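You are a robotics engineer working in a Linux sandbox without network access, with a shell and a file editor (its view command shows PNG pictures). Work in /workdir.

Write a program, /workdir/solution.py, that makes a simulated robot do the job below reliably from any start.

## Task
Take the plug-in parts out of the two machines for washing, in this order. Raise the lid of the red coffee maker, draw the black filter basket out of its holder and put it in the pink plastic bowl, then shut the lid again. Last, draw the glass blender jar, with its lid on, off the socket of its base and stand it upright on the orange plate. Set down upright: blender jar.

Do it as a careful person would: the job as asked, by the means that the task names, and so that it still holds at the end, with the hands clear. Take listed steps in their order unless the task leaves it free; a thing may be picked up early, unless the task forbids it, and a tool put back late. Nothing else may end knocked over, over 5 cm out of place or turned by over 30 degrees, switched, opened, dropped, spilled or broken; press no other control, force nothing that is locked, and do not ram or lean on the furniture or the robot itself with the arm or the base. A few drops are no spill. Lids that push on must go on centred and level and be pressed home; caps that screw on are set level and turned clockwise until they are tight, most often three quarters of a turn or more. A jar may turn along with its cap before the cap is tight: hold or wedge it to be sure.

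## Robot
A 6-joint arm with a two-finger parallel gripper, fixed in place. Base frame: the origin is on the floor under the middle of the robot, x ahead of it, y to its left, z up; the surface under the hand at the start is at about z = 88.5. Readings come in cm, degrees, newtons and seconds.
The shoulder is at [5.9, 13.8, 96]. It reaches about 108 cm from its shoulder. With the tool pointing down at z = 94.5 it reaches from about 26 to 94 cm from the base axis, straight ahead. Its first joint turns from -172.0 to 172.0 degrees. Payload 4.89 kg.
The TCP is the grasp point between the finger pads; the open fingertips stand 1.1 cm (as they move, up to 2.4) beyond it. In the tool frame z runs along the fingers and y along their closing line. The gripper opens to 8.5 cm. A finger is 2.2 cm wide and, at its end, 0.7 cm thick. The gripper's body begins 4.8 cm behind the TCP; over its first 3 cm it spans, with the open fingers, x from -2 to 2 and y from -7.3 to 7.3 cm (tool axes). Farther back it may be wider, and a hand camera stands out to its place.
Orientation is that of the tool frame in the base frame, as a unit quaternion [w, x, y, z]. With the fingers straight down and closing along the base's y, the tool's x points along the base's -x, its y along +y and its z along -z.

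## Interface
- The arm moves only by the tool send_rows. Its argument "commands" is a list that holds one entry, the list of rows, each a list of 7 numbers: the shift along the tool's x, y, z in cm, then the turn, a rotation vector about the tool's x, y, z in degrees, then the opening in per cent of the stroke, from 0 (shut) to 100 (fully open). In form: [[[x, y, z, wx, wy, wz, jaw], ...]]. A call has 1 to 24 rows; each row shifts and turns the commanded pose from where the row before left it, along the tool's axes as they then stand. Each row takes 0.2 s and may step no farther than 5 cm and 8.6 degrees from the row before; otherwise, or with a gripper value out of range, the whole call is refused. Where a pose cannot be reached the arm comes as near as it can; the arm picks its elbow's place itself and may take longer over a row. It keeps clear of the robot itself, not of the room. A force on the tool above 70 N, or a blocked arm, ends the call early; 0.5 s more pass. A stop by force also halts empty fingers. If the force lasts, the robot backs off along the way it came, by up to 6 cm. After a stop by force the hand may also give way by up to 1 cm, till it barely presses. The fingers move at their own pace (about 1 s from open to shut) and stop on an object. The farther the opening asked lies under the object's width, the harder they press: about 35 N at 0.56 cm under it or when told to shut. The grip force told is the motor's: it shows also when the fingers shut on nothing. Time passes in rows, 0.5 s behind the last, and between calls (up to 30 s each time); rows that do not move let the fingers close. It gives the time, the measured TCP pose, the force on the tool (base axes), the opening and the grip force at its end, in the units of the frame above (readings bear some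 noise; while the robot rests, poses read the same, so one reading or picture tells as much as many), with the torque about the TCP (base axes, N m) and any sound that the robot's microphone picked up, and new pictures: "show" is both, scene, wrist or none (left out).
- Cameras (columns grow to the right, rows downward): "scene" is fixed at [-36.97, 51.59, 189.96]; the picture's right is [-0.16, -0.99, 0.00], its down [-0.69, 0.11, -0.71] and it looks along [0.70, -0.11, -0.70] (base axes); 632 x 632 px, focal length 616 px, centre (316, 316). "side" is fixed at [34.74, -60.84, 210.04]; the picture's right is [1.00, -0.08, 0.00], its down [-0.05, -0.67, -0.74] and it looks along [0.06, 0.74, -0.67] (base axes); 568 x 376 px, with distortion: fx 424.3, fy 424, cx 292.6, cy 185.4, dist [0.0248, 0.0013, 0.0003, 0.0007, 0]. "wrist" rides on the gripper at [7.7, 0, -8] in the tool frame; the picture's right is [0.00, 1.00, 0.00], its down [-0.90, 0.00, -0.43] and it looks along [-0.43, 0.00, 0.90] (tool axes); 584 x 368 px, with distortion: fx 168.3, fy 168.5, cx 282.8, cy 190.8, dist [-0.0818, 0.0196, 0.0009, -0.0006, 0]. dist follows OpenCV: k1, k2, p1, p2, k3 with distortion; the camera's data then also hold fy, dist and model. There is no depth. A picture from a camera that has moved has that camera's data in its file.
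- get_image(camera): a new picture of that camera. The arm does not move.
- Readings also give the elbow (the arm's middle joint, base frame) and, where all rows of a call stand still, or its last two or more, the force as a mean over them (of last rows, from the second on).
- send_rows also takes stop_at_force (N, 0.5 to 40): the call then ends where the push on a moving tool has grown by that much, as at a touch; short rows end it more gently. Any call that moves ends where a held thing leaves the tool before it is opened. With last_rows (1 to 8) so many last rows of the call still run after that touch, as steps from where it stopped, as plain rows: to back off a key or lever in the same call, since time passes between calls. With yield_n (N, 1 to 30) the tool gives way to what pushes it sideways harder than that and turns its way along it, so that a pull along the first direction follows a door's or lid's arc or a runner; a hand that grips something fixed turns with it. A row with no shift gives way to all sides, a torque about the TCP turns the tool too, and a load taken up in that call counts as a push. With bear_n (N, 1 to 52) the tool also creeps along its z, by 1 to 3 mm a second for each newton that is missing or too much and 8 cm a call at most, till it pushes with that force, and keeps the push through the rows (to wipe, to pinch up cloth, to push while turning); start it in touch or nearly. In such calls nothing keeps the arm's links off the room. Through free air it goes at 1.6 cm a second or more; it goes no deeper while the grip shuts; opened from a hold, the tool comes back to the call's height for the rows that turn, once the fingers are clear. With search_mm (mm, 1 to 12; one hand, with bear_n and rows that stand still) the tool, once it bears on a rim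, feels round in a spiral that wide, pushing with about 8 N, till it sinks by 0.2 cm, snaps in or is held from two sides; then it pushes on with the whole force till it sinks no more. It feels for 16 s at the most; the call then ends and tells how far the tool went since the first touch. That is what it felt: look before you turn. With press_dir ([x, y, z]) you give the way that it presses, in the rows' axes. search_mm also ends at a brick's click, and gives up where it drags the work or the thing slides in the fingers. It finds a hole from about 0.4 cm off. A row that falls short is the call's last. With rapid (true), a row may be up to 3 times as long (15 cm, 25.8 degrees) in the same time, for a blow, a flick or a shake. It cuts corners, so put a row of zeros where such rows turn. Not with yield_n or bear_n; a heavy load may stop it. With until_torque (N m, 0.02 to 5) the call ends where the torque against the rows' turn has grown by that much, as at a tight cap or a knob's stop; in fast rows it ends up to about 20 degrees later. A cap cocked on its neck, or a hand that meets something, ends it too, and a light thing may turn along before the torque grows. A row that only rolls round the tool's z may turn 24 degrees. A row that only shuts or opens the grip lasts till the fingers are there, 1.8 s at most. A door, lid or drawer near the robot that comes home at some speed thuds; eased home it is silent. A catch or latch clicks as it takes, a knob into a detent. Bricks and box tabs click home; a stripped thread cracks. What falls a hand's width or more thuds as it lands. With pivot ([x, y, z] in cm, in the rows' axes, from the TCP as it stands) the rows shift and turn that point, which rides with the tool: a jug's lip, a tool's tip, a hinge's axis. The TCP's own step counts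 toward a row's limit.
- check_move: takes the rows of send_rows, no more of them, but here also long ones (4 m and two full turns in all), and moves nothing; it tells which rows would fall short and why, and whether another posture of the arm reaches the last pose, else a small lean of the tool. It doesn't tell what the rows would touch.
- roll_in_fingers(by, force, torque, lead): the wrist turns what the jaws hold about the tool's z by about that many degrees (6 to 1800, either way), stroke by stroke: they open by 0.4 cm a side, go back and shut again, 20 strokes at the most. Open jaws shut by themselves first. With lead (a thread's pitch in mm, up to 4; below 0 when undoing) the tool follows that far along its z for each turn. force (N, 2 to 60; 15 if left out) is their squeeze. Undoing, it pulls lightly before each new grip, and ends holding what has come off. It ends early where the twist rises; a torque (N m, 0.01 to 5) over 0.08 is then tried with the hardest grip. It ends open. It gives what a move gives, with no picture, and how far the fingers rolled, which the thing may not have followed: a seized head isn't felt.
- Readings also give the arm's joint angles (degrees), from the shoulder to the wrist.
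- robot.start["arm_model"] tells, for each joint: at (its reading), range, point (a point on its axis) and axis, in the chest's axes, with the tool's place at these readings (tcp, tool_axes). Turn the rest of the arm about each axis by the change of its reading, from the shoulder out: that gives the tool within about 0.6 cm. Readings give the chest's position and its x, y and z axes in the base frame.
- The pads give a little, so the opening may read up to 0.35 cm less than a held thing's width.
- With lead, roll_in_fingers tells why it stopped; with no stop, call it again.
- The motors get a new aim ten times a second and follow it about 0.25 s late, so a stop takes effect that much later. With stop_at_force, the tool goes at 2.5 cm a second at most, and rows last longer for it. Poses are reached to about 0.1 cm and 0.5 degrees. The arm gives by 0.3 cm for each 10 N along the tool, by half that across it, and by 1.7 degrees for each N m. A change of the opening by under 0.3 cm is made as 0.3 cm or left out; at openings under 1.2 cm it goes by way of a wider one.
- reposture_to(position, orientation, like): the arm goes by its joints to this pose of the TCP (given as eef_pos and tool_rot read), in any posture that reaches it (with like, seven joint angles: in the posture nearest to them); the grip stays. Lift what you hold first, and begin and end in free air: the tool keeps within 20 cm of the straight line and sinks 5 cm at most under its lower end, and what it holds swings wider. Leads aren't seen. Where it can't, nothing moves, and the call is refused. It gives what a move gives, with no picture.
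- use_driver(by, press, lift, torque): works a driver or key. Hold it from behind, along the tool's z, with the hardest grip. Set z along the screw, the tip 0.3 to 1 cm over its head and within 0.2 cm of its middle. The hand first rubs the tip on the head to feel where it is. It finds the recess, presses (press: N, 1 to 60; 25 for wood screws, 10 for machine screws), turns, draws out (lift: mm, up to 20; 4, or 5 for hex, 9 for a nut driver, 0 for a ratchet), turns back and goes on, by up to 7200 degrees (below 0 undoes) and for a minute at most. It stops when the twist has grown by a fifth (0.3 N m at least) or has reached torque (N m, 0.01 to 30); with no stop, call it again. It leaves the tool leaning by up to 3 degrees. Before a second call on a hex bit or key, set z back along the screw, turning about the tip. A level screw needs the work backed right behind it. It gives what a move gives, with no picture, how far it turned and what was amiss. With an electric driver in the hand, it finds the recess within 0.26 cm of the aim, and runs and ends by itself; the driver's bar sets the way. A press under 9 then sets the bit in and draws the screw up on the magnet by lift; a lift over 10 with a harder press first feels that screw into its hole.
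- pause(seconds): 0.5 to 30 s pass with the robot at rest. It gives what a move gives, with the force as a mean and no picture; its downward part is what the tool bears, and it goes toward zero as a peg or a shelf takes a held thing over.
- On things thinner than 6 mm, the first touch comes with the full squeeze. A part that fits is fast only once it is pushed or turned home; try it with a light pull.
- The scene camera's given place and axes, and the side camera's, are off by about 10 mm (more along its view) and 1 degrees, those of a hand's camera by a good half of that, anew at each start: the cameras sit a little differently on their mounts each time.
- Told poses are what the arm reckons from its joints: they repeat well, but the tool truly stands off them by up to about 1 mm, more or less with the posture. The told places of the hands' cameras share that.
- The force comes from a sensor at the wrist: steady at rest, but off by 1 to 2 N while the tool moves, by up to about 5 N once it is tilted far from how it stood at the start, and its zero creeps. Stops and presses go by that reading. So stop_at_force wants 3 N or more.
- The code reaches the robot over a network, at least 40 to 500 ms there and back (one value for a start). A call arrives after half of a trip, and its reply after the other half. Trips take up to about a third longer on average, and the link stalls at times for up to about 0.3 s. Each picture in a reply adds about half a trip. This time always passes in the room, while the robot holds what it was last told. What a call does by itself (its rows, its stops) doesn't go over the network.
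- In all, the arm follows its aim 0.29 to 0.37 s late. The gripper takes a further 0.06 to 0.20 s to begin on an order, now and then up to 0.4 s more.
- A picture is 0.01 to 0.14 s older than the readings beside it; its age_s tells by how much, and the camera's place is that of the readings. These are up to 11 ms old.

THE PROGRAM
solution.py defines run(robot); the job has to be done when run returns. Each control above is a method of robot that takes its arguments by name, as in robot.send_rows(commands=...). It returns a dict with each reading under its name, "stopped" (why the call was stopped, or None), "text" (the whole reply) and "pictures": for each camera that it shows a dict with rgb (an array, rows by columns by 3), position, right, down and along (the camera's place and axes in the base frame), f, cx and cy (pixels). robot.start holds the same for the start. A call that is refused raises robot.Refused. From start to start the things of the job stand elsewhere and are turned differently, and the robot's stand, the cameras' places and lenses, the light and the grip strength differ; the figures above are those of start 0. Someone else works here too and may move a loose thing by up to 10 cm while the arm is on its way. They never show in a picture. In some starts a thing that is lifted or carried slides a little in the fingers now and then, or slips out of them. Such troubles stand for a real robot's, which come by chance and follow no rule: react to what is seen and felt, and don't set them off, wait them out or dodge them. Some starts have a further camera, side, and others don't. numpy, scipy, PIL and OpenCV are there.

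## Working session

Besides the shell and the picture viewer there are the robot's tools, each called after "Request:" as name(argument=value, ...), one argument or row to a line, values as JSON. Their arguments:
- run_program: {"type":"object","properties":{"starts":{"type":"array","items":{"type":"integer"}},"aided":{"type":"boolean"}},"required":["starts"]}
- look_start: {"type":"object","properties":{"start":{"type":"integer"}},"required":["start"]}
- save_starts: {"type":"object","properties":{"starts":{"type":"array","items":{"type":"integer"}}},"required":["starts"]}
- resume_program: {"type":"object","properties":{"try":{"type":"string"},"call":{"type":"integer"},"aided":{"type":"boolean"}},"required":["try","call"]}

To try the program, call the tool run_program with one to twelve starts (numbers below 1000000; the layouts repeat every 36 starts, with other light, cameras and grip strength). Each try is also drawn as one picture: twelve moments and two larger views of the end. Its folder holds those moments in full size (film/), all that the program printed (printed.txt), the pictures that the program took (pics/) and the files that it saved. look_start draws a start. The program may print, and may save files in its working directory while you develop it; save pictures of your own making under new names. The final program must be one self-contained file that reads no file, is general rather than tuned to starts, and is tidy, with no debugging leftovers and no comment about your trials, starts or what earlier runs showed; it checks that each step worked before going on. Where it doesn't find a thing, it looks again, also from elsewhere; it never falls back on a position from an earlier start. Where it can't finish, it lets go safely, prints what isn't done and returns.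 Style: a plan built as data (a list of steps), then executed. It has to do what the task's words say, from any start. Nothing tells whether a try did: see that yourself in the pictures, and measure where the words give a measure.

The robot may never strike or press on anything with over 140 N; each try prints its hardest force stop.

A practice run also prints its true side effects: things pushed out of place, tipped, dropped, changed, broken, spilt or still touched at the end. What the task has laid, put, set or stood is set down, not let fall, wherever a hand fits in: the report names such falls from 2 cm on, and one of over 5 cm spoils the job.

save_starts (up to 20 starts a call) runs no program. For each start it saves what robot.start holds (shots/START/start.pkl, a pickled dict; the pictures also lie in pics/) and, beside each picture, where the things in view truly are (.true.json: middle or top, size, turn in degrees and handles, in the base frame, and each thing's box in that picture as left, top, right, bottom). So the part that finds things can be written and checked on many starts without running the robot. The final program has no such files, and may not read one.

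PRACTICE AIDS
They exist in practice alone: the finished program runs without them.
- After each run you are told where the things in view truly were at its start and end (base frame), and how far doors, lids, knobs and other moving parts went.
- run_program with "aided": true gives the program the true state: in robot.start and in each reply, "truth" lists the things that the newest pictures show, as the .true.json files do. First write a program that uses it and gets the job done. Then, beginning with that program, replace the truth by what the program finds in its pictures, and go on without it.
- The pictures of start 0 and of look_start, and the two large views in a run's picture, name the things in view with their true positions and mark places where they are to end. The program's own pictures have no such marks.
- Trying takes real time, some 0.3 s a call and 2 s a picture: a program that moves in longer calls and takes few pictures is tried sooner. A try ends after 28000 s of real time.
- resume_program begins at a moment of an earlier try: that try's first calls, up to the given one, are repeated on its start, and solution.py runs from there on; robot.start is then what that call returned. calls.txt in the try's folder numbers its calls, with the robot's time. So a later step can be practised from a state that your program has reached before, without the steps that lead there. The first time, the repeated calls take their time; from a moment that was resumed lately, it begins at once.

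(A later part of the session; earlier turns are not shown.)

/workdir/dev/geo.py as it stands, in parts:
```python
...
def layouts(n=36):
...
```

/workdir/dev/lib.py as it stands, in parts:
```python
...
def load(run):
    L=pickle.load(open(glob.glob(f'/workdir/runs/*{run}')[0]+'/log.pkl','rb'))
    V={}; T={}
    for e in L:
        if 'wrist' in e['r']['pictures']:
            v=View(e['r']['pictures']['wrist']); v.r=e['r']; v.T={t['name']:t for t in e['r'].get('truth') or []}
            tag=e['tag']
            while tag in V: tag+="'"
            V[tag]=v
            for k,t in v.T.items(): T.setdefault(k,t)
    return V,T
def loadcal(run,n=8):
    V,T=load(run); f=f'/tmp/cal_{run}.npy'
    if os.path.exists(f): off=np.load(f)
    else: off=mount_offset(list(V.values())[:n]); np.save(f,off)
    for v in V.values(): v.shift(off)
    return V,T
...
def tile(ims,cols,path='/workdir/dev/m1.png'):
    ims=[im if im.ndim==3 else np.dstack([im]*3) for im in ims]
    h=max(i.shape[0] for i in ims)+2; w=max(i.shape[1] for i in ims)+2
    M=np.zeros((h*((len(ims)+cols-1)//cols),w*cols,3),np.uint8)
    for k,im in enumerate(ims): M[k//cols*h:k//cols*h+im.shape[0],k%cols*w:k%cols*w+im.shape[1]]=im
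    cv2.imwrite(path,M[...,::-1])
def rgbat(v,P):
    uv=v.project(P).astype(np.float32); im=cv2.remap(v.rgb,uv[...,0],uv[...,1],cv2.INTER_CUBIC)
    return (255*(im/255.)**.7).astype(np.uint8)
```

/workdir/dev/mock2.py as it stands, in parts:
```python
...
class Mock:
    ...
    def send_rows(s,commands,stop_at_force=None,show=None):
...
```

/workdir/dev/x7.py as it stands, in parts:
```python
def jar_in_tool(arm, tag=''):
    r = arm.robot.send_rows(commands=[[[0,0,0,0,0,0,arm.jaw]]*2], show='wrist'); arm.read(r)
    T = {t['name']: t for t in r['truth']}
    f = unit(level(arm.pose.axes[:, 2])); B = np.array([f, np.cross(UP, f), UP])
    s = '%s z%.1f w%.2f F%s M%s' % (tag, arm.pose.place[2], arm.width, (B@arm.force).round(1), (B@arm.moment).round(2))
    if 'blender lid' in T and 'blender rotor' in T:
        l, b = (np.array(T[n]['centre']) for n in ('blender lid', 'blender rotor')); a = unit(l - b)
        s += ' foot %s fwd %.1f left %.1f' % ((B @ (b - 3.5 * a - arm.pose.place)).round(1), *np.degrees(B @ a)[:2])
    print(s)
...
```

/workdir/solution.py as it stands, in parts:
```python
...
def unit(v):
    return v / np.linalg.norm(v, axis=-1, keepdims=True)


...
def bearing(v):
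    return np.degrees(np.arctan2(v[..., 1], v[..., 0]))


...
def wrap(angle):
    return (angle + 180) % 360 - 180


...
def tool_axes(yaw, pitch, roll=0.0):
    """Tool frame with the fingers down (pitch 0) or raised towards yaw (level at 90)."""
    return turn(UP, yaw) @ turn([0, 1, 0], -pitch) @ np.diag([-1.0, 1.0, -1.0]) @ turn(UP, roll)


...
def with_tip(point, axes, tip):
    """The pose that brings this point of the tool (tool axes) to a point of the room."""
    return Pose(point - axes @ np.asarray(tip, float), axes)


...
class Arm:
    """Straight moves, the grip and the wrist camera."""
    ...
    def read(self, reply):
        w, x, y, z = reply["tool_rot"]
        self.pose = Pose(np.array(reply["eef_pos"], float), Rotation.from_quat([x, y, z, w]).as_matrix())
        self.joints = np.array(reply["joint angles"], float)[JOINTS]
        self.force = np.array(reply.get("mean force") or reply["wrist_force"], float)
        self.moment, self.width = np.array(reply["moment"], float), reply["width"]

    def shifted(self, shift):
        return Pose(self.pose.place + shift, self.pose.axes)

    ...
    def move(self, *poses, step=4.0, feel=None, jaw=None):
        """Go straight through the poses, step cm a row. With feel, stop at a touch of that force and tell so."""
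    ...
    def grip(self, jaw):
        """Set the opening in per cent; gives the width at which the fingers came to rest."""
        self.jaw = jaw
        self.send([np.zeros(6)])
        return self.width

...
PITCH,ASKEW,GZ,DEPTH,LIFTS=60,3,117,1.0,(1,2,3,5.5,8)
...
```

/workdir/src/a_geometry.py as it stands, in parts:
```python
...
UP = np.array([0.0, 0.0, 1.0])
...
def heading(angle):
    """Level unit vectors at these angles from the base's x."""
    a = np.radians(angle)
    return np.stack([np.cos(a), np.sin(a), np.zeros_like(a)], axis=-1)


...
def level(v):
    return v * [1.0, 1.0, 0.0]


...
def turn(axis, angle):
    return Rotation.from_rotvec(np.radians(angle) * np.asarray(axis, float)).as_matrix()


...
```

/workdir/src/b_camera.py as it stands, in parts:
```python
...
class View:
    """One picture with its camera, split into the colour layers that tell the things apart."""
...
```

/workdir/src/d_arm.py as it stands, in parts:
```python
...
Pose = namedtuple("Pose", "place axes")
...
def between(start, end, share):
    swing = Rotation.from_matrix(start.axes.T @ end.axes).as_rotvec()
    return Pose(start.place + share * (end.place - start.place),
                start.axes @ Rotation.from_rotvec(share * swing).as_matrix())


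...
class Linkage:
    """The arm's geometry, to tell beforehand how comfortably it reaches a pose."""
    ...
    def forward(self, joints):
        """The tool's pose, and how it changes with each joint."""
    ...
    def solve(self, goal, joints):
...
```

```bash
cd /workdir/dev; python - <<'E'
import pickle,glob
for run in sorted(glob.glob('../runs/013*')+glob.glob('../runs/007*')):
    L=pickle.load(open(run+'/log.pkl','rb'))
    print(run,[(e['tag'],e['r']['width'],e['r']['finger_force']) for e in L if e['r']['width']<2.5])
E
ls ../runs/015_start3 ../runs/015_start3/pics; cat ../runs/015_start3/calls.txt | tail -20 | tr '\n' ' '
```

```text
../runs/007_start0 [('bout', 0.55, 32.8), ('bhigh', 0.55, 32.6), ('bover', 0.55, 32.4), ('bset', 0.55, 32.1), ('jlift', 1.6, 34.8), ('jback', 1.6, 35.0), ('jhigh', 1.6, 34.8), ('jover', 1.6, 35.0), ('jtouch', 1.6, 34.7)]
../runs/007_start10 [('bout', 0.0, 24.3), ('bhigh', 0.0, 24.8), ('bover', 0.0, 25.1), ('bset', 0.0, 24.6), ('jlift', 1.59, 34.1), ('jback', 1.59, 33.9), ('jhigh', 1.59, 34.0), ('jover', 1.59, 33.9), ('jtouch', 1.57, 34.1)]
../runs/007_start15 [('bout', 0.57, 23.9), ('bhigh', 0.57, 23.8), ('bover', 0.57, 24.1), ('bset', 0.57, 23.5), ('jlift', 1.63, 26.4), ('jback', 1.63, 26.1), ('jhigh', 1.63, 26.0), ('jover', 1.63, 25.5), ('jtouch', 1.6, 25.1)]
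../runs/007_start9 [('bout', 0.56, 22.4), ('bhigh', 0.56, 21.6), ('bover', 0.56, 22.0), ('bset', 0.56, 21.5), ('jlift', 1.72, 23.6), ('jback', 1.8, 23.7), ('jhigh', 1.84, 23.9), ('jover', 1.84, 24.2), ('jtouch', 1.59, 24.0)]
../runs/013_start0 [('36', 0.55, 32.9), ('39', 0.55, 32.7), ('88', 1.6, 35.1)]
../runs/013_start10 [('36', 0.57, 32.0), ('39', 0.57, 31.8), ('88', 1.57, 34.3)]
../runs/013_start20 [('36', 0.55, 23.9), ('39', 0.55, 23.6), ('88', 1.75, 26.3)]
../runs/013_start3 [('36', 0.55, 18.7), ('39', 0.55, 19.2), ('88', 1.87, 20.6)]
../runs/015_start3:
calls.txt
film
film.png
pics
printed.txt
solution.py

../runs/015_start3/pics:
099_wrist.json
099_wrist.png
102_wrist.json
102_wrist.png
105_wrist.json
105_wrist.png
107_wrist.json
107_wrist.png
109_wrist.json
109_wrist.png
111_wrist.json
111_wrist.png
114_wrist.json
114_wrist.png
116_wrist.json
116_wrist.png
119_wrist.json
119_wrist.png
122_wrist.json
122_wrist.png
74 190.3 s send_rows 75 192.8 s send_rows 76 195.7 s send_rows 77 197.2 s send_rows 78 199.2 s send_rows 79 200.7 s send_rows 80 202.6 s send_rows 81 204.1 s send_rows 82 206.3 s send_rows 83 207.9 s send_rows 84 209.6 s send_rows 85 211.1 s send_rows 86 214.5 s send_rows 87 216.0 s send_rows 88 218.7 s send_rows 89 220.2 s send_rows 90 223.3 s send_rows 91 224.8 s send_rows 92 235.9 s pause 93 237.4 s send_rows 
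```

View /workdir/runs/015_start3/film.png

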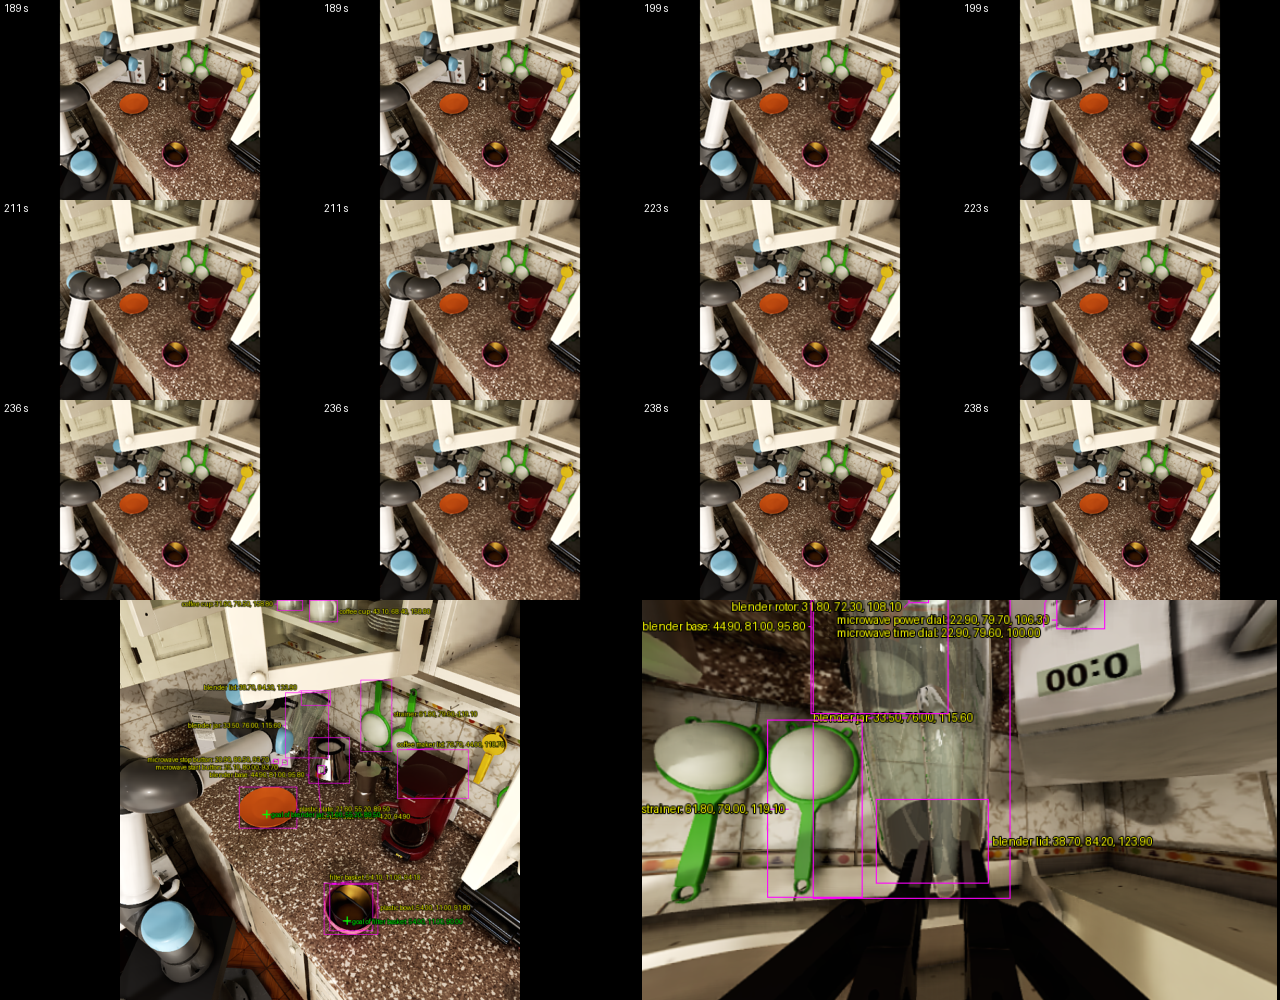

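```bash
cd /workdir/dev; cat > t6.py <<'E'
from lib import *
ims=[]
for run,tag in (('013_start3','76'),('013_start10','76'),('013_start0','72')):
    V,T=loadcal(run,20); v=V[tag]; ax=level(np.array(T['blender lid']['centre'])); h=heading(T['blender lid']['yaw']+180)
    r,z=np.meshgrid(np.arange(13,1,-1/26),np.arange(128,100,-1/26))
    im=rgbat(v,ax+r[...,None]*h+z[...,None]*UP).copy()
    for zz in range(102,128,2): cv2.line(im,(0,(128-zz)*26),(14,(128-zz)*26),(255,255,0)); cv2.putText(im,str(zz),(16,(128-zz)*26+4),0,.4,(255,255,0))
    for rr in range(2,13):
        cv2.putText(im,str(rr),((13-rr)*26-4,720),0,.4,(255,255,0))
        for zz in range(102,128): cv2.circle(im,((13-rr)*26,(128-zz)*26),1,(255,0,0),-1)
    ims.append(im)
tile(ims,3)
E
python t6.py
```

```text
(no output)
```

View /workdir/dev/m1.png

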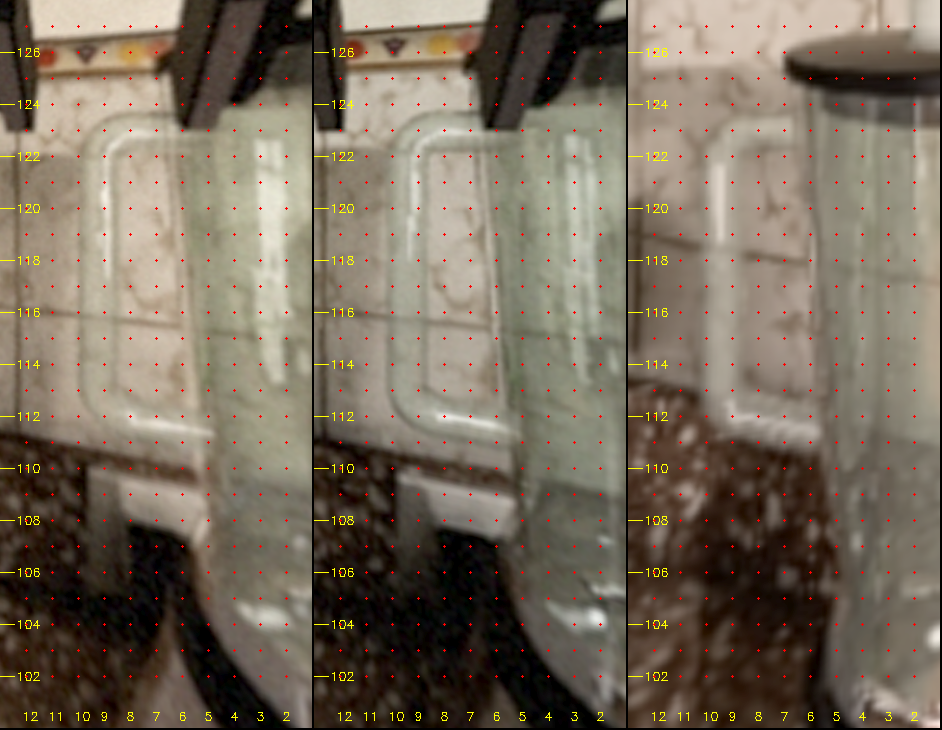

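```bash
cd /workdir/dev; python - <<'E'
from geo import *
Ls=layouts(); seen={}
for l in Ls:
    for n,t in l['th'].items():
        c=l['L'](np.array(t['centre']))
        if c[2]-t.get('size',[0,0,0])[2]/2<135 and c[2]>86 and c[0]<25: seen.setdefault(n,[]).append((*c,*t.get('size',[0,0,0]),(t.get('yaw',0)-l['yaw']+180)%360-180))
for n,v in sorted(seen.items(),key=lambda a:np.mean(a[1],0)[1]):
    v=np.array(v); print('%28s'%n,len(v),np.median(v,0),'spread',np.ptp(v[:,:2],axis=0))
print('base',[tuple(l['L'](np.array([6,0,0.]))[:2].round().astype(int).tolist()) for l in Ls])
print('plate',[tuple(l['L'](np.array(l['th']['plastic plate']['centre']))[:2].round().astype(int).tolist()) for l in Ls])
print('bowl',[tuple(l['L'](np.array(l['th']['plastic bowl']['centre']))[:2].round().astype(int).tolist()) for l in Ls])
E
```

```text
                plastic bowl 36 [-32.8  -7.   91.8  14.8  14.1   6.6  33. ] spread [24.5 39.5]
               filter basket 36 [  0.    0.  113.   12.2  11.6   9.6 -84. ] spread [0. 0.]
                coffee maker 4 [  2.2   0.2 103.3  18.   21.3  29.5 -84. ] spread [0. 0.]
            coffee maker lid 36 [  3.1   0.3 120.2   0.    0.    0.    0. ] spread [0.1 0.1]
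         coffee maker switch 5 [-8.7  1.5 90.3  0.   0.   0.   0. ] spread [0. 0.]
               coffee carafe 5 [ -1.7   2.7  99.6  19.4  12.4  14.3 121. ] spread [0. 0.]
                moka pot top 5 [  5.7  23.7 102.9  14.2   9.7  12.6 -30. ] spread [0. 0.]
                    moka pot 4 [  4.   24.7  92.5  10.   10.    8.  -30. ] spread [0. 0.]
                    strainer 4 [ 17.1  35.6 119.1  15.8   4.6  31.3 -90. ] spread [0. 0.]
               plastic plate 36 [-30.9  38.   89.5  23.   23.    2.  -46. ] spread [26.2 40.2]
                blender dial 4 [-0.7 46.7 94.9  0.   0.   0.   0. ] spread [0. 0.]
               blender rotor 1 [  6.5  49.  105.5   0.    0.    0.    0. ] spread [0. 0.]
                blender base 4 [  6.5  49.   95.8  16.8  16.8  14.7 -72. ] spread [0. 0.]
                 blender lid 4 [  6.5  49.  126.4  13.   13.    4.2 -72. ] spread [0. 0.]
                 blender jar 36 [  5.9  50.8 113.8  16.1  11.8  23.5 108. ] spread [0.1 0.1]
        microwave power dial 2 [-10.   63.6 106.3   0.    0.    0.    0. ] spread [0. 0.]
         microwave time dial 3 [-10.   63.6 100.    0.    0.    0.    0. ] spread [0. 0.]
              microwave door 3 [-21.8  80.8 102.5   0.    0.    0.   45. ] spread [0.1 0. ]
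base [(-83, 9), (-76, 18), (-78, 14), (-78, 19), (-76, 14), (-82, 18), (-82, 14), (-76, 24), (-76, 18), (-73, 23), (-72, 18), (-76, 24), (-76, 18), (-76, 14), (-82, 18), (-76, 14), (-76, 14), (-76, 14), (-82, 18), (-82, 24), (-73, 18), (-76, 18), (-76, 18), (-76, 18), (-76, 14), (-76, 24), (-82, 14), (-76, 18), (-72, 14), (-72, 24), (-76, 18), (-72, 24), (-72, 18), (-72, 18), (-72, 14), (-76, 14)]
plate [(-39, 38), (-34, 37), (-40, 35), (-28, 47), (-22, 29), (-43, 23), (-17, 48), (-26, 34), (-36, 37), (-38, 27), (-29, 14), (-40, 31), (-24, 39), (-23, 49), (-34, 28), (-39, 9), (-44, 38), (-34, 21), (-35, 29), (-28, 41), (-24, 40), (-29, 25), (-37, 40), (-40, 38), (-24, 44), (-26, 46), (-30, 28), (-32, 42), (-22, 47), (-33, 25), (-24, 39), (-26, 45), (-34, 48), (-34, 45), (-22, 40), (-27, 36)]
bowl [(-39, -18), (-29, 10), (-45, 0), (-36, -7), (-45, -5), (-24, -2), (-35, 18), (-28, -10), (-26, -7), (-30, -9), (-30, -16), (-34, 0), (-33, -10), (-21, 18), (-38, -11), (-46, -14), (-27, -4), (-26, -15), (-25, 2), (-30, -4), (-29, -8), (-42, -21), (-40, 14), (-24, -4), (-34, -11), (-45, 16), (-31, -9), (-24, 2), (-33, 6), (-41, -9), (-26, -7), (-27, -20), (-33, 4), (-40, 7), (-39, -10), (-37, -15)]
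```

```bash
cd /workdir/dev; python - <<'E'
from lib import *
from geo import layouts
Ls=layouts(); ims=[]
for s,cam in ((0,'side'),(2,'scene'),(16,'scene')):
    l=Ls[s]
    if cam not in l['d']['pictures']: cam='scene'
    v=View(l['d']['pictures'][cam],False)
    y,x=np.meshgrid(np.arange(110,-40,-1/2.8),np.arange(30,-100,-1/2.8))
    P=l['O']+np.stack([x,y,0*x+88.5],-1)@turn(UP,l['yaw']).T
    im=rgbat(v,P).copy()
    for xx in range(-100,30,20): cv2.putText(im,str(xx),(0,int((30-xx)*2.8)),0,.4,(255,255,0))
    for yy in range(-20,110,20): cv2.putText(im,str(yy),(int((110-yy)*2.8)-6,360),0,.4,(255,255,0))
    ims.append(im)
tile(ims,3)
E
```

```text
(no output)
```

View /workdir/dev/m1.png

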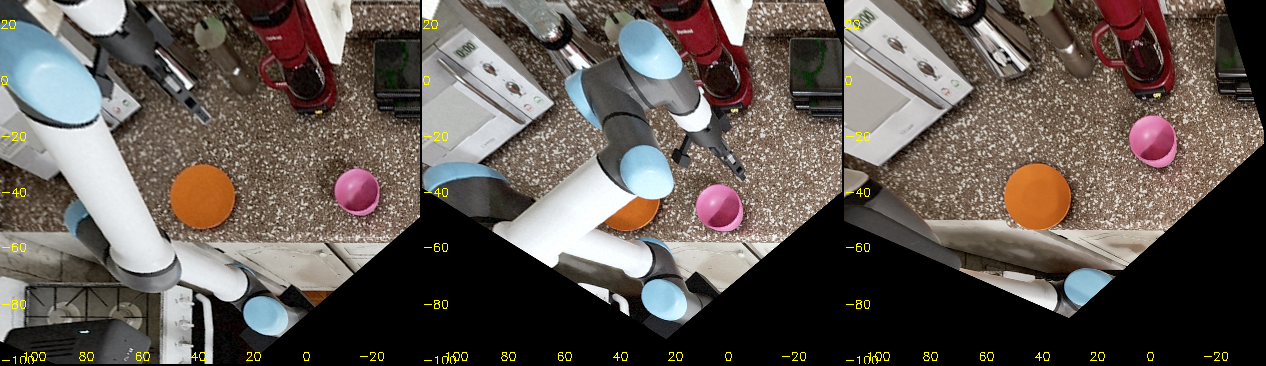

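```bash
cd /workdir; cat > dev/x8.py <<'E'

def jar_in_tool(arm, tag=''):
    r = arm.robot.send_rows(commands=[[[0,0,0,0,0,0,arm.jaw]]*2], show='wrist'); arm.read(r)
    T = {t['name']: t for t in r['truth']}
    f = unit(level(arm.pose.axes[:, 2])); B = np.array([f, np.cross(UP, f), UP])
    s = '%s z%.1f w%.2f g%.0f F%s M%s' % (tag, arm.pose.place[2], arm.width, r['finger_force'], (B@arm.force).round(1), (B@arm.moment).round(2))
    if 'blender lid' in T and 'blender rotor' in T:
        l, b = (np.array(T[n]['centre']) for n in ('blender lid', 'blender rotor')); a = unit(l - b)
        s += ' foot %s fwd %.1f left %.1f spin %.0f' % ((B @ (b - 3.5 * a - arm.pose.place)).round(1), *np.degrees(B @ a)[:2], wrap(T['blender lid']['yaw']+90-bearing(f)))
    elif 'blender jar' in T: s += ' jar %s tilt %s' % ((B@(T['blender jar']['centre']-arm.pose.place)).round(1), T['blender jar']['tilt'])
    print(s)
def run(robot):
    arm = Arm(robot)
    T = {t['name']: t for t in robot.start['truth']}
    axis, handle = level(np.array(T['blender lid']['centre'])), T['blender lid']['yaw'] + 180
    def at(deep, radius, z, lean, pitch=90):
        axes = tool_axes(handle - 90 + SKEW, pitch, 90 - lean)
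        return with_tip(axis + radius * heading(handle) + z * UP, axes, [0, 0, -deep])
    p = at(-14, 7.2, 124, 90, 70)
    arm.move(p, at(-12, 7.2, 122, 3), jaw=JAW0); print(arm.joints.round())
    print(arm.move(at(-6, 7.15, Z0, 3), step=1.5, feel=5)); jar_in_tool(arm, 'before')
    print(arm.move(at(D0, 7.1, Z0, 3), step=.5, feel=4)); jar_in_tool(arm, 'in')
    for j in JAWS: arm.grip(j); jar_in_tool(arm, 'jaw')
    print(arm.move(at(D1, 7.05, Z0, 5), step=.5, feel=4)); jar_in_tool(arm, 'deep')
    for h in LIFTS:
        arm.move(at(D1, 7.0, Z0 + h, 7), step=.5, feel=25); jar_in_tool(arm, h)
    arm.move(arm.shifted(-12 * heading(handle - 90)), step=2.5); jar_in_tool(arm, 'back')
    arm.move(arm.shifted(-8 * heading(handle)), arm.pose, step=4); jar_in_tool(arm, 'shake')
    print(arm.joints.round())
E
(cat src/[a-z]_*.py; echo "SKEW,JAW0,Z0,D0,D1,JAWS,LIFTS=0,40,117.3,0.3,1.2,(80,92),(1,2,5)"; cat dev/x8.py) > solution.py
```

```text
(no output)
```

Request:
resume_program(
  try="013_start3",
  call=74,
  aided=true,
)

```text
start 3: the program ran to its end; ended at 236 s after 21 calls; force stops 0; side effects: blender jar is still touched; picture: runs/016_start3/film.png
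truly, at the start (base frame, cm): coffee maker lid middle [76.9, 44.1, 120.2], turned to 8.8 degrees (shut 0.0, open 82.0); filter basket middle [74.9, 41.7, 113.0], turned -39.0 degrees; plastic bowl middle [54.0, 11.0, 91.8], turned -103.0 degrees; blender jar middle [43.3, 81.8, 113.8], turned 153.0 degrees; plastic plate middle [21.6, 55.2, 89.5], turned -5.0 degrees
truly, at the end (base frame, cm): coffee maker lid middle [76.7, 44.0, 118.7], turned to -0.0 degrees (shut 0.0, open 82.0); filter basket middle [54.1, 11.0, 94.1], turned -38.0 degrees; plastic bowl middle [54.0, 11.0, 91.8], turned -103.0 degrees; blender jar middle [37.6, 71.5, 118.4], turned 149.0 degrees; plastic plate middle [21.6, 55.2, 89.5], turned -5.0 degrees; blender lid middle [39.0, 70.4, 131.1], turned -31.0 degrees; blender rotor middle [39.4, 70.6, 110.1], turned to 0.0 degrees (shut 0.0, open 360.0); microwave power dial middle [22.9, 79.7, 106.3], turned to 0.0 degrees (shut 0.0, open 140.0); microwave time dial middle [22.9, 79.6, 100.0], turned to -0.0 degrees (shut 0.0, open 240.0); blender dial middle [41.5, 74.2, 94.9], turned to 0.0 degrees (shut 0.0, open 120.0); strainer middle [61.8, 79.0, 119.1], turned -45.0 degrees; microwave start button middle [25.1, 80.0, 93.7], slid to -0.0 (shut 0.0, open 0.3); blender base middle [44.9, 81.0, 95.8], turned -27.0 degrees; microwave stop button middle [20.9, 80.5, 93.7], slid to -0.0 (shut 0.0, open 0.3); blender base plug middle [50.8, 93.2, 94.5], turned -45.0 degrees; moka pot top middle [62.2, 62.5, 102.9], turned 15.0 degrees
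truly, parts that move: coffee maker lid turns from 0 (shut) to 82 (open) degrees: 8.8 at the start, -0 to 8.8 on the way, -0 at the end; microwave power dial turns from 0 (shut) to 140 (open) degrees: 0 at the start, 0 to 0 on the way, 0 at the end; blender rotor turns from 0 (shut) to 360 (open) degrees: 0 at the start, 0 to 0 on the way, 0 at the end; microwave time dial turns from 0 (shut) to 240 (open) degrees: -0 at the start, -0 to -0 on the way, -0 at the end; blender dial turns from 0 (shut) to 120 (open) degrees: 0 at the start, 0 to 0 on the way, 0 at the end; microwave start button slides from 0 (shut) to 3 (open) mm: -0 at the start, -0 to -0 on the way, -0 at the end; microwave stop button slides from 0 (shut) to 3 (open) mm: -0 at the start, -0 to -0 on the way, -0 at the end
[ 59.  28.  95. 214.  86.  87.]
False
before z117.3 w3.41 g0 F[-0.1  3.2  0.4] M[-0.05  0.05 -0.58] foot [  6.   -7.2 -15.3] fwd 0.0 left 0.0 spin 0
False
in z117.3 w3.41 g0 F[-0.3  3.1  0.4] M[-0.03  0.11 -0.57] foot [ -0.3  -7.1 -15.3] fwd 0.0 left 0.0 spin -0
jaw z117.5 w6.71 g0 F[0.6 3.1 3.1] M[-0.01  0.05 -0.61] foot [ -0.4  -7.  -15.5] fwd 0.0 left 0.0 spin -0
jaw z117.5 w7.77 g0 F[1.6 2.8 3.1] M[-0.03 -0.04 -0.57] foot [ -0.4  -7.  -15.5] fwd 0.0 left 0.0 spin 2
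True
deep z117.3 w7.81 g0 F[1.5 0.9 1.1] M[-0.01  0.07 -0.54] foot [ -0.8  -7.  -15.3] fwd -0.1 left 0.2 spin -2
1 z118.1 w7.83 g0 F[-1.1  1.9 -9.2] M[ 0.38  0.08 -0.62] foot [ -1.   -6.9 -15.7] fwd -0.9 left 0.5 spin -5
2 z119.3 w7.83 g0 F[ 0.3  2.9 -9.1] M[ 0.56 -0.04 -0.55] foot [ -1.   -6.9 -15.7] fwd -1.1 left 0.4 spin -5
5 z122.3 w7.83 g0 F[ 0.2  3.  -9.4] M[ 0.55 -0.11 -0.59] foot [ -1.   -7.1 -15.7] fwd -1.1 left 1.0 spin -5
back z122.3 w7.92 g0 F[ 0.2  3.4 -9. ] M[ 0.56 -0.05 -0.65] foot [ -0.9  -7.1 -15.6] fwd -1.0 left 0.7 spin -4
shake z122.3 w7.92 g0 F[ 0.1  3.  -9.2] M[ 0.57 -0.1  -0.58] foot [ -0.9  -7.1 -15.7] fwd -1.0 left 0.7 spin -4
[ 59.  29.  93. 212.  86.  83.]
```

```bash
cd /workdir/dev; cat > geo5.py <<'E'
from lib import *
from geo import layouts
np.set_printoptions(precision=0,suppress=True,linewidth=200)
Ls=layouts()
def follow(k,q,poses):
    st=k.forward(q)[0]; Q=[]
    for e in poses:
        for u in np.linspace(.125,1,8):
            q=k.solve(between(st,e,u),q)
            if q is None: return None
            Q.append(q)
        st=e
    return np.array(Q)
import sys
for s,pl in [(0,None),(2,None),(5,None),(9,None),(10,None),(11,None),(15,None),(16,None),(29,None),(33,None),(29,(-44,20)),(29,(-44,40)),(10,(-44,5)),(16,(-44,50))]:
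    l=Ls[s]; k=Linkage(l['d']); P=level(np.array(l['th']['plastic plate']['centre'])) if pl is None else level(l['W'](*pl,0))
    J=level(l['W'](6.5,49,0)); h=l['yaw']+108
    R=tool_axes(h-90,90,83); foot=R.T@(-1*heading(h-90)-7.1*heading(h)-15.7*UP)
    p0=with_tip(J+107*UP-16*heading(h-90),R,foot)
    az=bearing(J-k.foot)
    q0=follow(k,k.zero,[Pose(k.foot+54*heading(az/2)+123*UP,tool_axes(az/2,36)),Pose(J-25*heading(h-90)+128*UP,tool_axes(h-90,64)),p0])[-1]
    print('start',s,'r %.0f'%np.linalg.norm(P-k.foot),'q0',q0)
    for sw in (60,30,0,-20,-40,-60):
        Rs=turn(UP,sw)@R; Q=follow(k,q0,[with_tip(P+101*UP,Rs,foot),with_tip(P+89.1*UP,Rs,foot),with_tip(P+89.1*UP-5*Rs[:,2],Rs,foot)])
        print('    ',sw,None if Q is None else (Q[15].round().astype(int).tolist(),Q[-1].round().astype(int).tolist(),'body %.0f'%np.min(Q[:,1]-np.interp(Q[:,0],[25,30,35,45,75,120],[-60,-31,-21,-17,-15,3]))))
E
python geo5.py
```

```text
start 0 r 53 q0 [ 67.  35.  82. 207.  94.  83.]
     60 ([35, 30, 137, 254, 2, 81], [25, 29, 139, 258, -8, 83], 'body 30')
     30 ([52, 28, 144, 262, 49, 83], [43, 27, 152, 269, 40, 83], 'body 20')
     0 ([77, 31, 134, 254, 104, 83], [79, 29, 140, 259, 106, 83], 'body 25')
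     -20 ([86, 35, 121, 246, 133, 83], [92, 34, 125, 248, 138, 83], 'body 30')
     -40 ([90, 41, 106, 238, 157, 83], [95, 41, 107, 238, 162, 83], 'body 38')
     -60 None
start 2 r 43 q0 [ 64.  27.  96. 213.  91.  83.]
     60 ([13, 27, 148, 265, -20, 83], [1, 27, 148, 265, -32, 83], 'body 26')
     30 None
     0 None
     -20 ([82, 29, 138, 258, 129, 83], [89, 28, 141, 260, 136, 83], 'body 20')
     -40 ([87, 34, 124, 248, 154, 83], [94, 34, 125, 249, 161, 83], 'body 28')
     -60 None
start 5 r 39 q0 [ 13.  28.  94. 212.  85.  83.]
     60 ([-57, 29, 140, 259, -45, 83], [-63, 30, 136, 256, -51, 83], 'body 65')
     30 None
     0 None
     -20 None
     -40 ([17, 28, 145, 263, 129, 83], [26, 27, 148, 265, 138, 83], 'body 62')
     -60 ([23, 32, 131, 253, 155, 83], [31, 32, 131, 253, 163, 83], 'body 61')
start 9 r 35 q0 [-35.  17. 111. 218.  82.  83.]
     60 ([-109, 28, 144, 262, -52, 83], [-115, 29, 140, 259, -58, 83], 'body 59')
     30 None
     0 None
     -20 None
     -40 ([-27, 27, 150, 266, 130, 83], [-17, 27, 151, 268, 140, 83], 'body 58')
     -60 ([-20, 30, 136, 256, 157, 83], [-12, 30, 135, 255, 165, 83], 'body 69')
start 10 r 43 q0 [ 16.  18. 110. 217.  88.  83.]
     60 ([-60, 34, 125, 249, -48, 83], [-65, 36, 120, 246, -53, 83], 'body 64')
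     30 ([-68, 27, 146, 263, -26, 83], [-78, 27, 145, 263, -36, 83], 'body 57')
     0 None
     -20 None
     -40 ([-8, 27, 149, 266, 104, 83], [-4, 27, 155, 271, 108, 83], 'body 59')
     -60 ([5, 30, 135, 256, 137, 83], [12, 29, 138, 257, 144, 83], 'body 70')
start 11 r 38 q0 [  9.  20. 106. 216.  81.  83.]
     60 ([-57, 28, 144, 262, -45, 83], [-64, 29, 141, 260, -52, 83], 'body 61')
     30 None
     0 None
     -20 None
     -40 ([24, 28, 144, 262, 136, 83], [33, 28, 145, 263, 145, 83], 'body 53')
     -60 ([28, 32, 130, 252, 160, 83], [36, 32, 129, 251, 168, 83], 'body 53')
start 15 r 38 q0 [ 20.  26.  98. 213.  92.  83.]
     60 ([-67, 31, 132, 253, -55, 83], [-71, 33, 127, 250, -59, 83], 'body 63')
     30 ([-80, 27, 153, 269, -38, 83], [-90, 27, 151, 268, -48, 83], 'body 51')
     0 None
     -20 None
     -40 None
     -60 ([7, 28, 142, 260, 139, 83], [16, 28, 143, 261, 148, 83], 'body 65')
start 16 r 41 q0 [ 20.  26.  98. 213.  92.  83.]
     60 None
     30 None
     0 ([40, 27, 149, 266, 112, 83], [45, 27, 153, 270, 117, 83], 'body 18')
     -20 ([50, 30, 135, 255, 142, 83], [58, 30, 136, 256, 150, 83], 'body 27')
     -40 None
     -60 None
start 29 r 39 q0 [ 10.  15. 114. 219.  82.  83.]
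     60 ([-60, 30, 136, 256, -48, 83], [-66, 31, 132, 253, -54, 83], 'body 61')
     30 None
     0 None
     -20 None
     -40 ([8, 27, 149, 266, 120, 83], [16, 27, 153, 269, 128, 83], 'body 59')
     -60 ([17, 30, 135, 255, 149, 83], [25, 30, 136, 256, 157, 83], 'body 69')
start 33 r 46 q0 [ 16.  18. 110. 217.  88.  83.]
     60 ([-20, 27, 148, 265, -8, 83], [-32, 27, 150, 267, -20, 83], 'body 60')
     30 None
     0 ([35, 28, 143, 261, 107, 83], [39, 27, 149, 266, 111, 83], 'body 25')
     -20 ([45, 32, 130, 252, 137, 83], [52, 31, 132, 254, 144, 83], 'body 31')
     -40 ([48, 37, 116, 243, 160, 83], [55, 37, 116, 243, 167, 83], 'body 38')
     -60 None
start 29 r 28 q0 [ 10.  15. 114. 219.  82.  83.]
     60 ([-85, 28, 143, 261, -73, 83], [-88, 30, 137, 256, -76, 83], 'body 52')
     30 None
     0 None
     -20 None
     -40 None
     -60 ([13, 27, 154, 271, 145, 83], [27, 27, 153, 270, 159, 83], 'body 54')
start 29 r 32 q0 [ 10.  15. 114. 219.  82.  83.]
     60 None
     30 None
     0 None
     -20 ([47, 27, 151, 267, 139, 83], [58, 27, 151, 268, 150, 83], 'body 14')
     -40 None
     -60 None
start 10 r 31 q0 [ 16.  18. 110. 217.  88.  83.]
     60 ([-86, 32, 128, 251, -74, 83], [-88, 35, 121, 247, -76, 83], 'body 54')
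     30 ([-105, 27, 147, 264, -63, 83], [-110, 28, 142, 260, -68, 83], 'body 40')
     0 None
     -20 None
     -40 None
     -60 None
start 16 r 49 q0 [ 20.  26.  98. 213.  92.  83.]
     60 ([5, 27, 149, 266, 17, 83], [-9, 27, 155, 272, 3, 83], 'body 59')
     30 ([34, 27, 148, 265, 76, 83], [30, 27, 156, 273, 72, 83], 'body 23')
     0 ([56, 32, 130, 252, 128, 83], [62, 31, 134, 255, 134, 83], 'body 30')
     -20 ([61, 37, 116, 243, 153, 83], [67, 37, 117, 244, 159, 83], 'body 37')
     -40 None
     -60 None
```

```bash
cd /workdir/dev; ls ../runs/016_start3/pics | grep png | tr '\n' ' '; cat > t7.py <<'E'
from lib import *
import json
from PIL import Image
def pic(f):
    j=json.load(open(f[:-4]+'.json')); j['rgb']=np.array(Image.open(f).convert('RGB')); return j
fs=sorted(glob.glob(sys.argv[1]+'/pics/*wrist.png')); 
ims=[np.ascontiguousarray(np.rot90((255*(pic(fs[int(i)])['rgb']/255.)**.6).astype(np.uint8),1)) for i in sys.argv[2:]]
tile(ims,4)
E
python t7.py ../runs/016_start3 0 1 3 7
```

```text
099_wrist.png 103_wrist.png 105_wrist.png 107_wrist.png 110_wrist.png 112_wrist.png 114_wrist.png 117_wrist.png 119_wrist.png 121_wrist.png 124_wrist.png 
```

View /workdir/dev/m1.png

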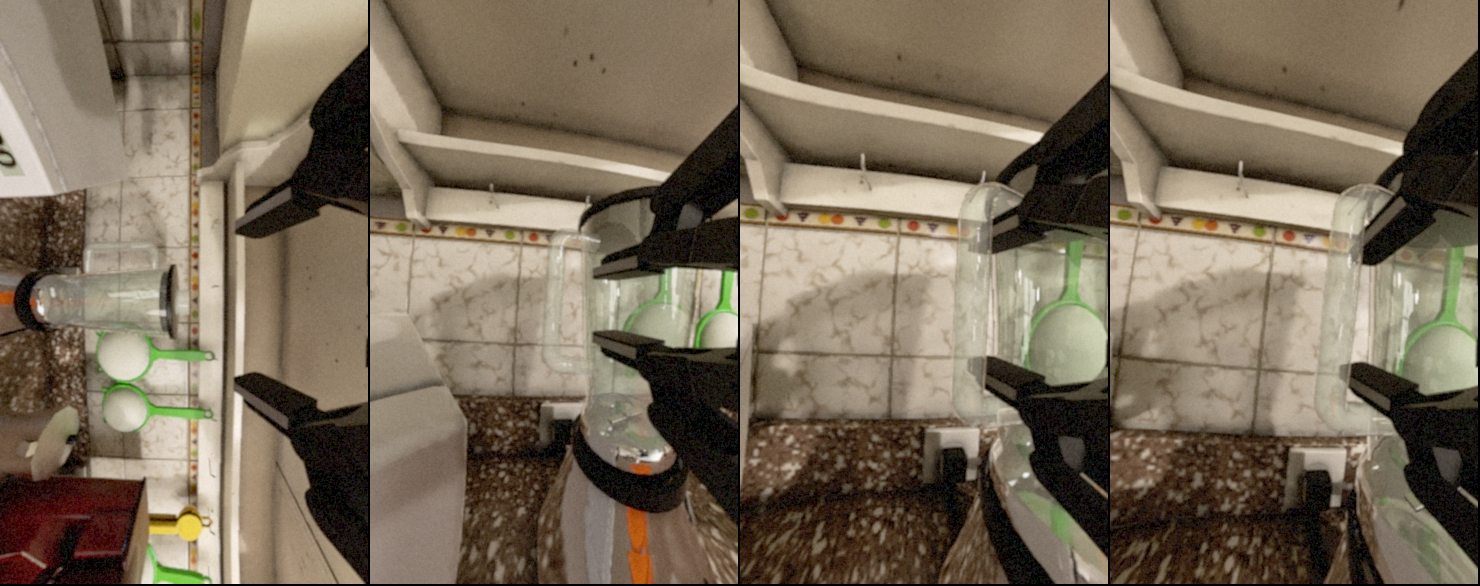

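```bash
cd /workdir/dev; cat > geo6.py <<'E'
from lib import *
from geo import layouts
np.set_printoptions(precision=0,suppress=True,linewidth=200)
Ls=layouts()
def follow(k,q,poses):
    st=k.forward(q)[0]; Q=[]
    for e in poses:
        for u in np.linspace(.125,1,8):
            q=k.solve(between(st,e,u),q)
            if q is None: return None
            Q.append(q)
        st=e
    return np.array(Q)
body=lambda Q:np.min(Q[:,1]-np.interp(Q[:,0],[25,30,35,45,75,120],[-60,-31,-21,-17,-15,3]))
for s,pl in [(0,None),(2,None),(6,None),(9,None),(10,None),(11,None),(15,None),(16,None),(29,(-44,20)),(29,(-44,40)),(10,(-44,5)),(2,(-45,43))]:
    l=Ls[s]; k=Linkage(l['d']); P=level(np.array(l['th']['plastic plate']['centre'])) if pl is None else level(l['W'](*pl,0))
    J=level(l['W'](6.5,49,0)); h=l['yaw']+108
    R=tool_axes(h-85,90,82); foot=R.T@(-1*heading(h-90)-7.0*heading(h)-12.5*UP)
    p0=with_tip(J+102*UP,R,foot); az=bearing(J-k.foot)
    q0=k.solve(p0,np.array([az,20,70,0,-90,-90.]))
    Q0=follow(k,q0,[with_tip(J+106*UP,R,foot),with_tip(J+106*UP-16*heading(h-90),R,foot)])
    print('start',s,'r %.0f'%np.linalg.norm(P-k.foot),'q0',q0,Q0[-1])
    for sw in (60,30,0,-20,-40,-60):
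        Rs=turn(UP,sw)@R; Q=follow(k,Q0[-1],[with_tip(P+95*UP,Rs,foot),with_tip(P+89.1*UP,Rs,foot),with_tip(P+89.1*UP-8*Rs[:,2],Rs,foot)])
        if Q is not None: print('    ',sw,Q[7].round().astype(int).tolist(),Q[-1].round().astype(int).tolist(),'body %.0f'%body(Q))
E
python geo6.py
```

```text
start 0 r 53 q0 [ 64.  58.  23.  -9. -86. -98.] [ 65.  28.  69.   7. -87. -98.]
     60 [35, 0, 123, 32, 3, -98] [20, 3, 130, 43, 18, -98] body 21
     30 [48, -10, 131, 31, -40, -98] [31, -17, 147, 40, -23, -98] body 7
     0 [73, -3, 125, 32, -95, -98] [75, -7, 140, 43, -97, -98] body 8
     -20 [84, 7, 115, 32, -126, -98] [92, 7, 125, 43, -134, -98] body 15
     -40 [88, 17, 102, 29, -150, -98] [97, 20, 108, 38, -159, -98] body 26
start 2 r 43 q0 [ 62.  43.  51.   4. -84. -98.] [ 61.  18.  83.  12. -83. -98.]
     60 [15, -11, 132, 31, 23, -98] [-1, -4, 137, 43, 39, -98] body 17
     30 [22, -29, 143, 23, -14, -98] [-23, -48, 157, 19, 31, -98] body 4
     0 [60, -22, 139, 27, -82, -98] [54, -35, 154, 29, -76, -98] body -19
     -20 [78, -8, 130, 32, -120, -98] [89, -8, 140, 43, -131, -98] body 2
     -40 [85, 4, 118, 32, -147, -98] [97, 8, 124, 42, -159, -98] body 15
start 6 r 73 q0 [ 16.  49.  40.  -1. -83. -98.] [ 16.  23.  77.  10. -83. -98.]
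     60 [-1, 26, 89, 25, -6, -98] [-9, 28, 97, 34, 2, -98] body 79
     30 [9, 18, 101, 29, -46, -98] [1, 15, 116, 41, -38, -98] body 75
     0 [23, 21, 97, 28, -90, -98] [23, 16, 114, 40, -90, -98] body 76
     -20 [31, 28, 86, 24, -118, -98] [35, 25, 100, 36, -122, -98] body 46
     -40 [35, 38, 69, 18, -142, -98] [41, 37, 80, 28, -148, -98] body 56
     -60 [36, 51, 46, 7, -163, -98] [43, 53, 52, 15, -170, -98] body 64
start 9 r 35 q0 [-35.  30.  72.  12. -77. -98.] [-38.   7.  97.  14. -74. -98.]
     60 [-105, -8, 129, 32, 53, -98] [-113, 5, 128, 43, 61, -98] body 48
     30 [-122, -34, 144, 21, 40, -98] [-143, -24, 150, 36, 61, -98] body 26
     -40 [-32, -22, 139, 27, -120, -98] [-16, -19, 148, 39, -136, -98] body 38
     -60 [-22, -6, 128, 32, -150, -98] [-8, 1, 133, 43, -164, -98] body 53
start 10 r 43 q0 [ 15.  30.  72.  12. -82. -98.] [ 13.   8.  97.  14. -80. -98.]
     60 [-57, 9, 113, 31, 50, -98] [-64, 20, 109, 39, 57, -98] body 54
     30 [-65, -9, 130, 31, 28, -98] [-79, 0, 134, 43, 42, -98] body 46
     0 [-63, -29, 143, 23, -4, -98] [-101, -40, 156, 26, 34, -98] body 20
     -40 [-14, -20, 138, 28, -93, -98] [-11, -27, 152, 34, -96, -98] body 33
     -60 [2, -6, 128, 32, -129, -98] [13, -4, 137, 43, -140, -98] body 54
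start 11 r 38 q0 [  9.  34.  66.  10. -76. -98.] [  6.  11.  93.  14. -73. -98.]
     60 [-53, -8, 129, 32, 46, -98] [-63, 4, 129, 43, 56, -98] body 51
     30 [-65, -33, 144, 21, 28, -98] [-92, -28, 152, 34, 55, -98] body 27
     -20 [-1, -32, 144, 22, -86, -98] [-8, -52, 158, 15, -79, -98] body 8
     -40 [20, -14, 135, 30, -127, -98] [35, -11, 143, 42, -142, -98] body 11
     -60 [27, -1, 123, 32, -154, -98] [40, 6, 127, 43, -167, -98] body 25
start 15 r 38 q0 [ 18.  41.  55.   5. -85. -98.] [ 18.  17.  85.  12. -85. -98.]
     60 [-64, 3, 119, 32, 57, -98] [-70, 15, 115, 40, 63, -98] body 53
     30 [-76, -17, 136, 29, 39, -98] [-90, -6, 138, 43, 53, -98] body 40
     -40 [-16, -30, 143, 23, -91, -98] [-14, -43, 156, 23, -93, -98] body 17
     -60 [3, -13, 133, 31, -130, -98] [18, -9, 141, 42, -145, -98] body 47
start 16 r 41 q0 [ 18.  41.  55.   5. -85. -98.] [ 18.  17.  85.  12. -85. -98.]
     60 [-26, -21, 139, 28, 19, -98] [-48, -16, 146, 40, 41, -98] body 39
     0 [34, -19, 138, 28, -101, -98] [40, -24, 151, 36, -107, -98] body -6
     -20 [47, -5, 127, 32, -134, -98] [60, -2, 135, 43, -147, -98] body 12
     -40 [51, 7, 115, 32, -158, -98] [63, 12, 119, 41, -170, -98] body 22
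start 29 r 28 q0 [ 10.  27.  76.  14. -77. -98.] [  7.   4. 100.  15. -74. -98.]
     60 [-80, -7, 129, 32, 73, -98] [-84, 8, 125, 43, 77, -98] body 42
     30 [-108, -32, 144, 22, 71, -98] [-115, -13, 144, 41, 78, -98] body 22
     -60 [9, -28, 142, 24, -136, -98] [32, -19, 148, 39, -159, -98] body 8
start 29 r 32 q0 [ 10.  27.  76.  14. -77. -98.] [  7.   4. 100.  15. -74. -98.]
     60 [-62, -34, 145, 21, 55, -98] [-76, -19, 148, 39, 69, -98] body 26
     -20 [42, -23, 140, 27, -129, -98] [61, -18, 147, 39, -148, -98] body -5
start 10 r 31 q0 [ 15.  30.  72.  12. -82. -98.] [ 13.   8.  97.  14. -80. -98.]
     60 [-83, 5, 117, 32, 76, -98] [-85, 19, 110, 39, 78, -98] body 43
     30 [-101, -11, 132, 31, 64, -98] [-107, 4, 130, 43, 70, -98] body 31
     0 [-130, -42, 147, 15, 63, -98] [-144, -25, 151, 36, 77, -98] body 4
start 2 r 44 q0 [ 62.  43.  51.   4. -84. -98.] [ 61.  18.  83.  12. -83. -98.]
     60 [29, -19, 137, 29, 9, -98] [7, -16, 146, 40, 31, -98] body 8
     0 [86, -12, 133, 31, -108, -98] [94, -15, 145, 41, -116, -98] body -7
     -20 [96, 0, 122, 32, -138, -98] [108, 4, 130, 43, -150, -98] body 5
```

```bash
cd /workdir; python - <<'E'
s=open('dev/x8.py').read(); s=s[:s.index('def run(robot)')]
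s+='''def flip(arm, azimuth):
    pose = Pose(arm.linkage.foot + 56 * heading(azimuth) + 122 * UP, tool_axes(azimuth + 15, 90, 90))
    arm.move(pose); q = arm.joints; print('before', q.round())
    like = arm.linkage.solve(pose, (q - [0, 10, 20, 180, 0, 180]) * [1, 1, 1, 1, -1, 1]); print(like.round())
    x, y, z, w = Rotation.from_matrix(pose.axes).as_quat()
    r = arm.robot.reposture_to(position=pose.place.tolist(), orientation=[w, x, y, z], like=np.insert(like, 2, 0).tolist())
    arm.read(r); print(r['text'][-300:], r['stopped'], arm.joints.round())
def run(robot):
    arm = Arm(robot)
    T = {t['name']: t for t in robot.start['truth']}
    axis, handle = level(np.array(T['blender lid']['centre'])), T['blender lid']['yaw'] + 180
    def at(deep, radius, z, lean, pitch=90):
        axes = tool_axes(handle - 90 + SKEW, pitch, 90 - lean)
        return with_tip(axis + radius * heading(handle) + z * UP, axes, [0, 0, -deep])
    flip(arm, bearing(axis - arm.linkage.foot) - 5)
    arm.move(at(-16, 7, 120, 0), jaw=60); print(arm.joints.round())
    print(arm.move(at(-6, 7.0, 112, 0), step=1.5, feel=4)); jar_in_tool(arm, 'before')
    print(arm.move(at(0.6, 7.0, 112, 0), step=.5, feel=4)); jar_in_tool(arm, 'in')
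    print(arm.move(at(0.9, 6.9, 113.6, 5), step=.3, feel=4, jaw=100)); jar_in_tool(arm, 'open')
    for h in (.5, 1, 1.5, 2.5, 5):
        arm.move(at(0.9, 6.85, 113.6 + h, 8), step=.5, feel=25); jar_in_tool(arm, h)
    arm.move(arm.shifted(-12 * heading(handle - 90)), step=2.5); jar_in_tool(arm, 'back')
    arm.move(arm.shifted(-8 * heading(handle)), arm.shifted(-8 * heading(handle-90)), arm.pose, step=4); jar_in_tool(arm, 'shake')
    print(arm.joints.round())
'''
open('dev/x9.py','w').write(s)
E
(cat src/[a-z]_*.py; echo "SKEW=4"; cat dev/x9.py) > solution.py
```

```text
(no output)
```

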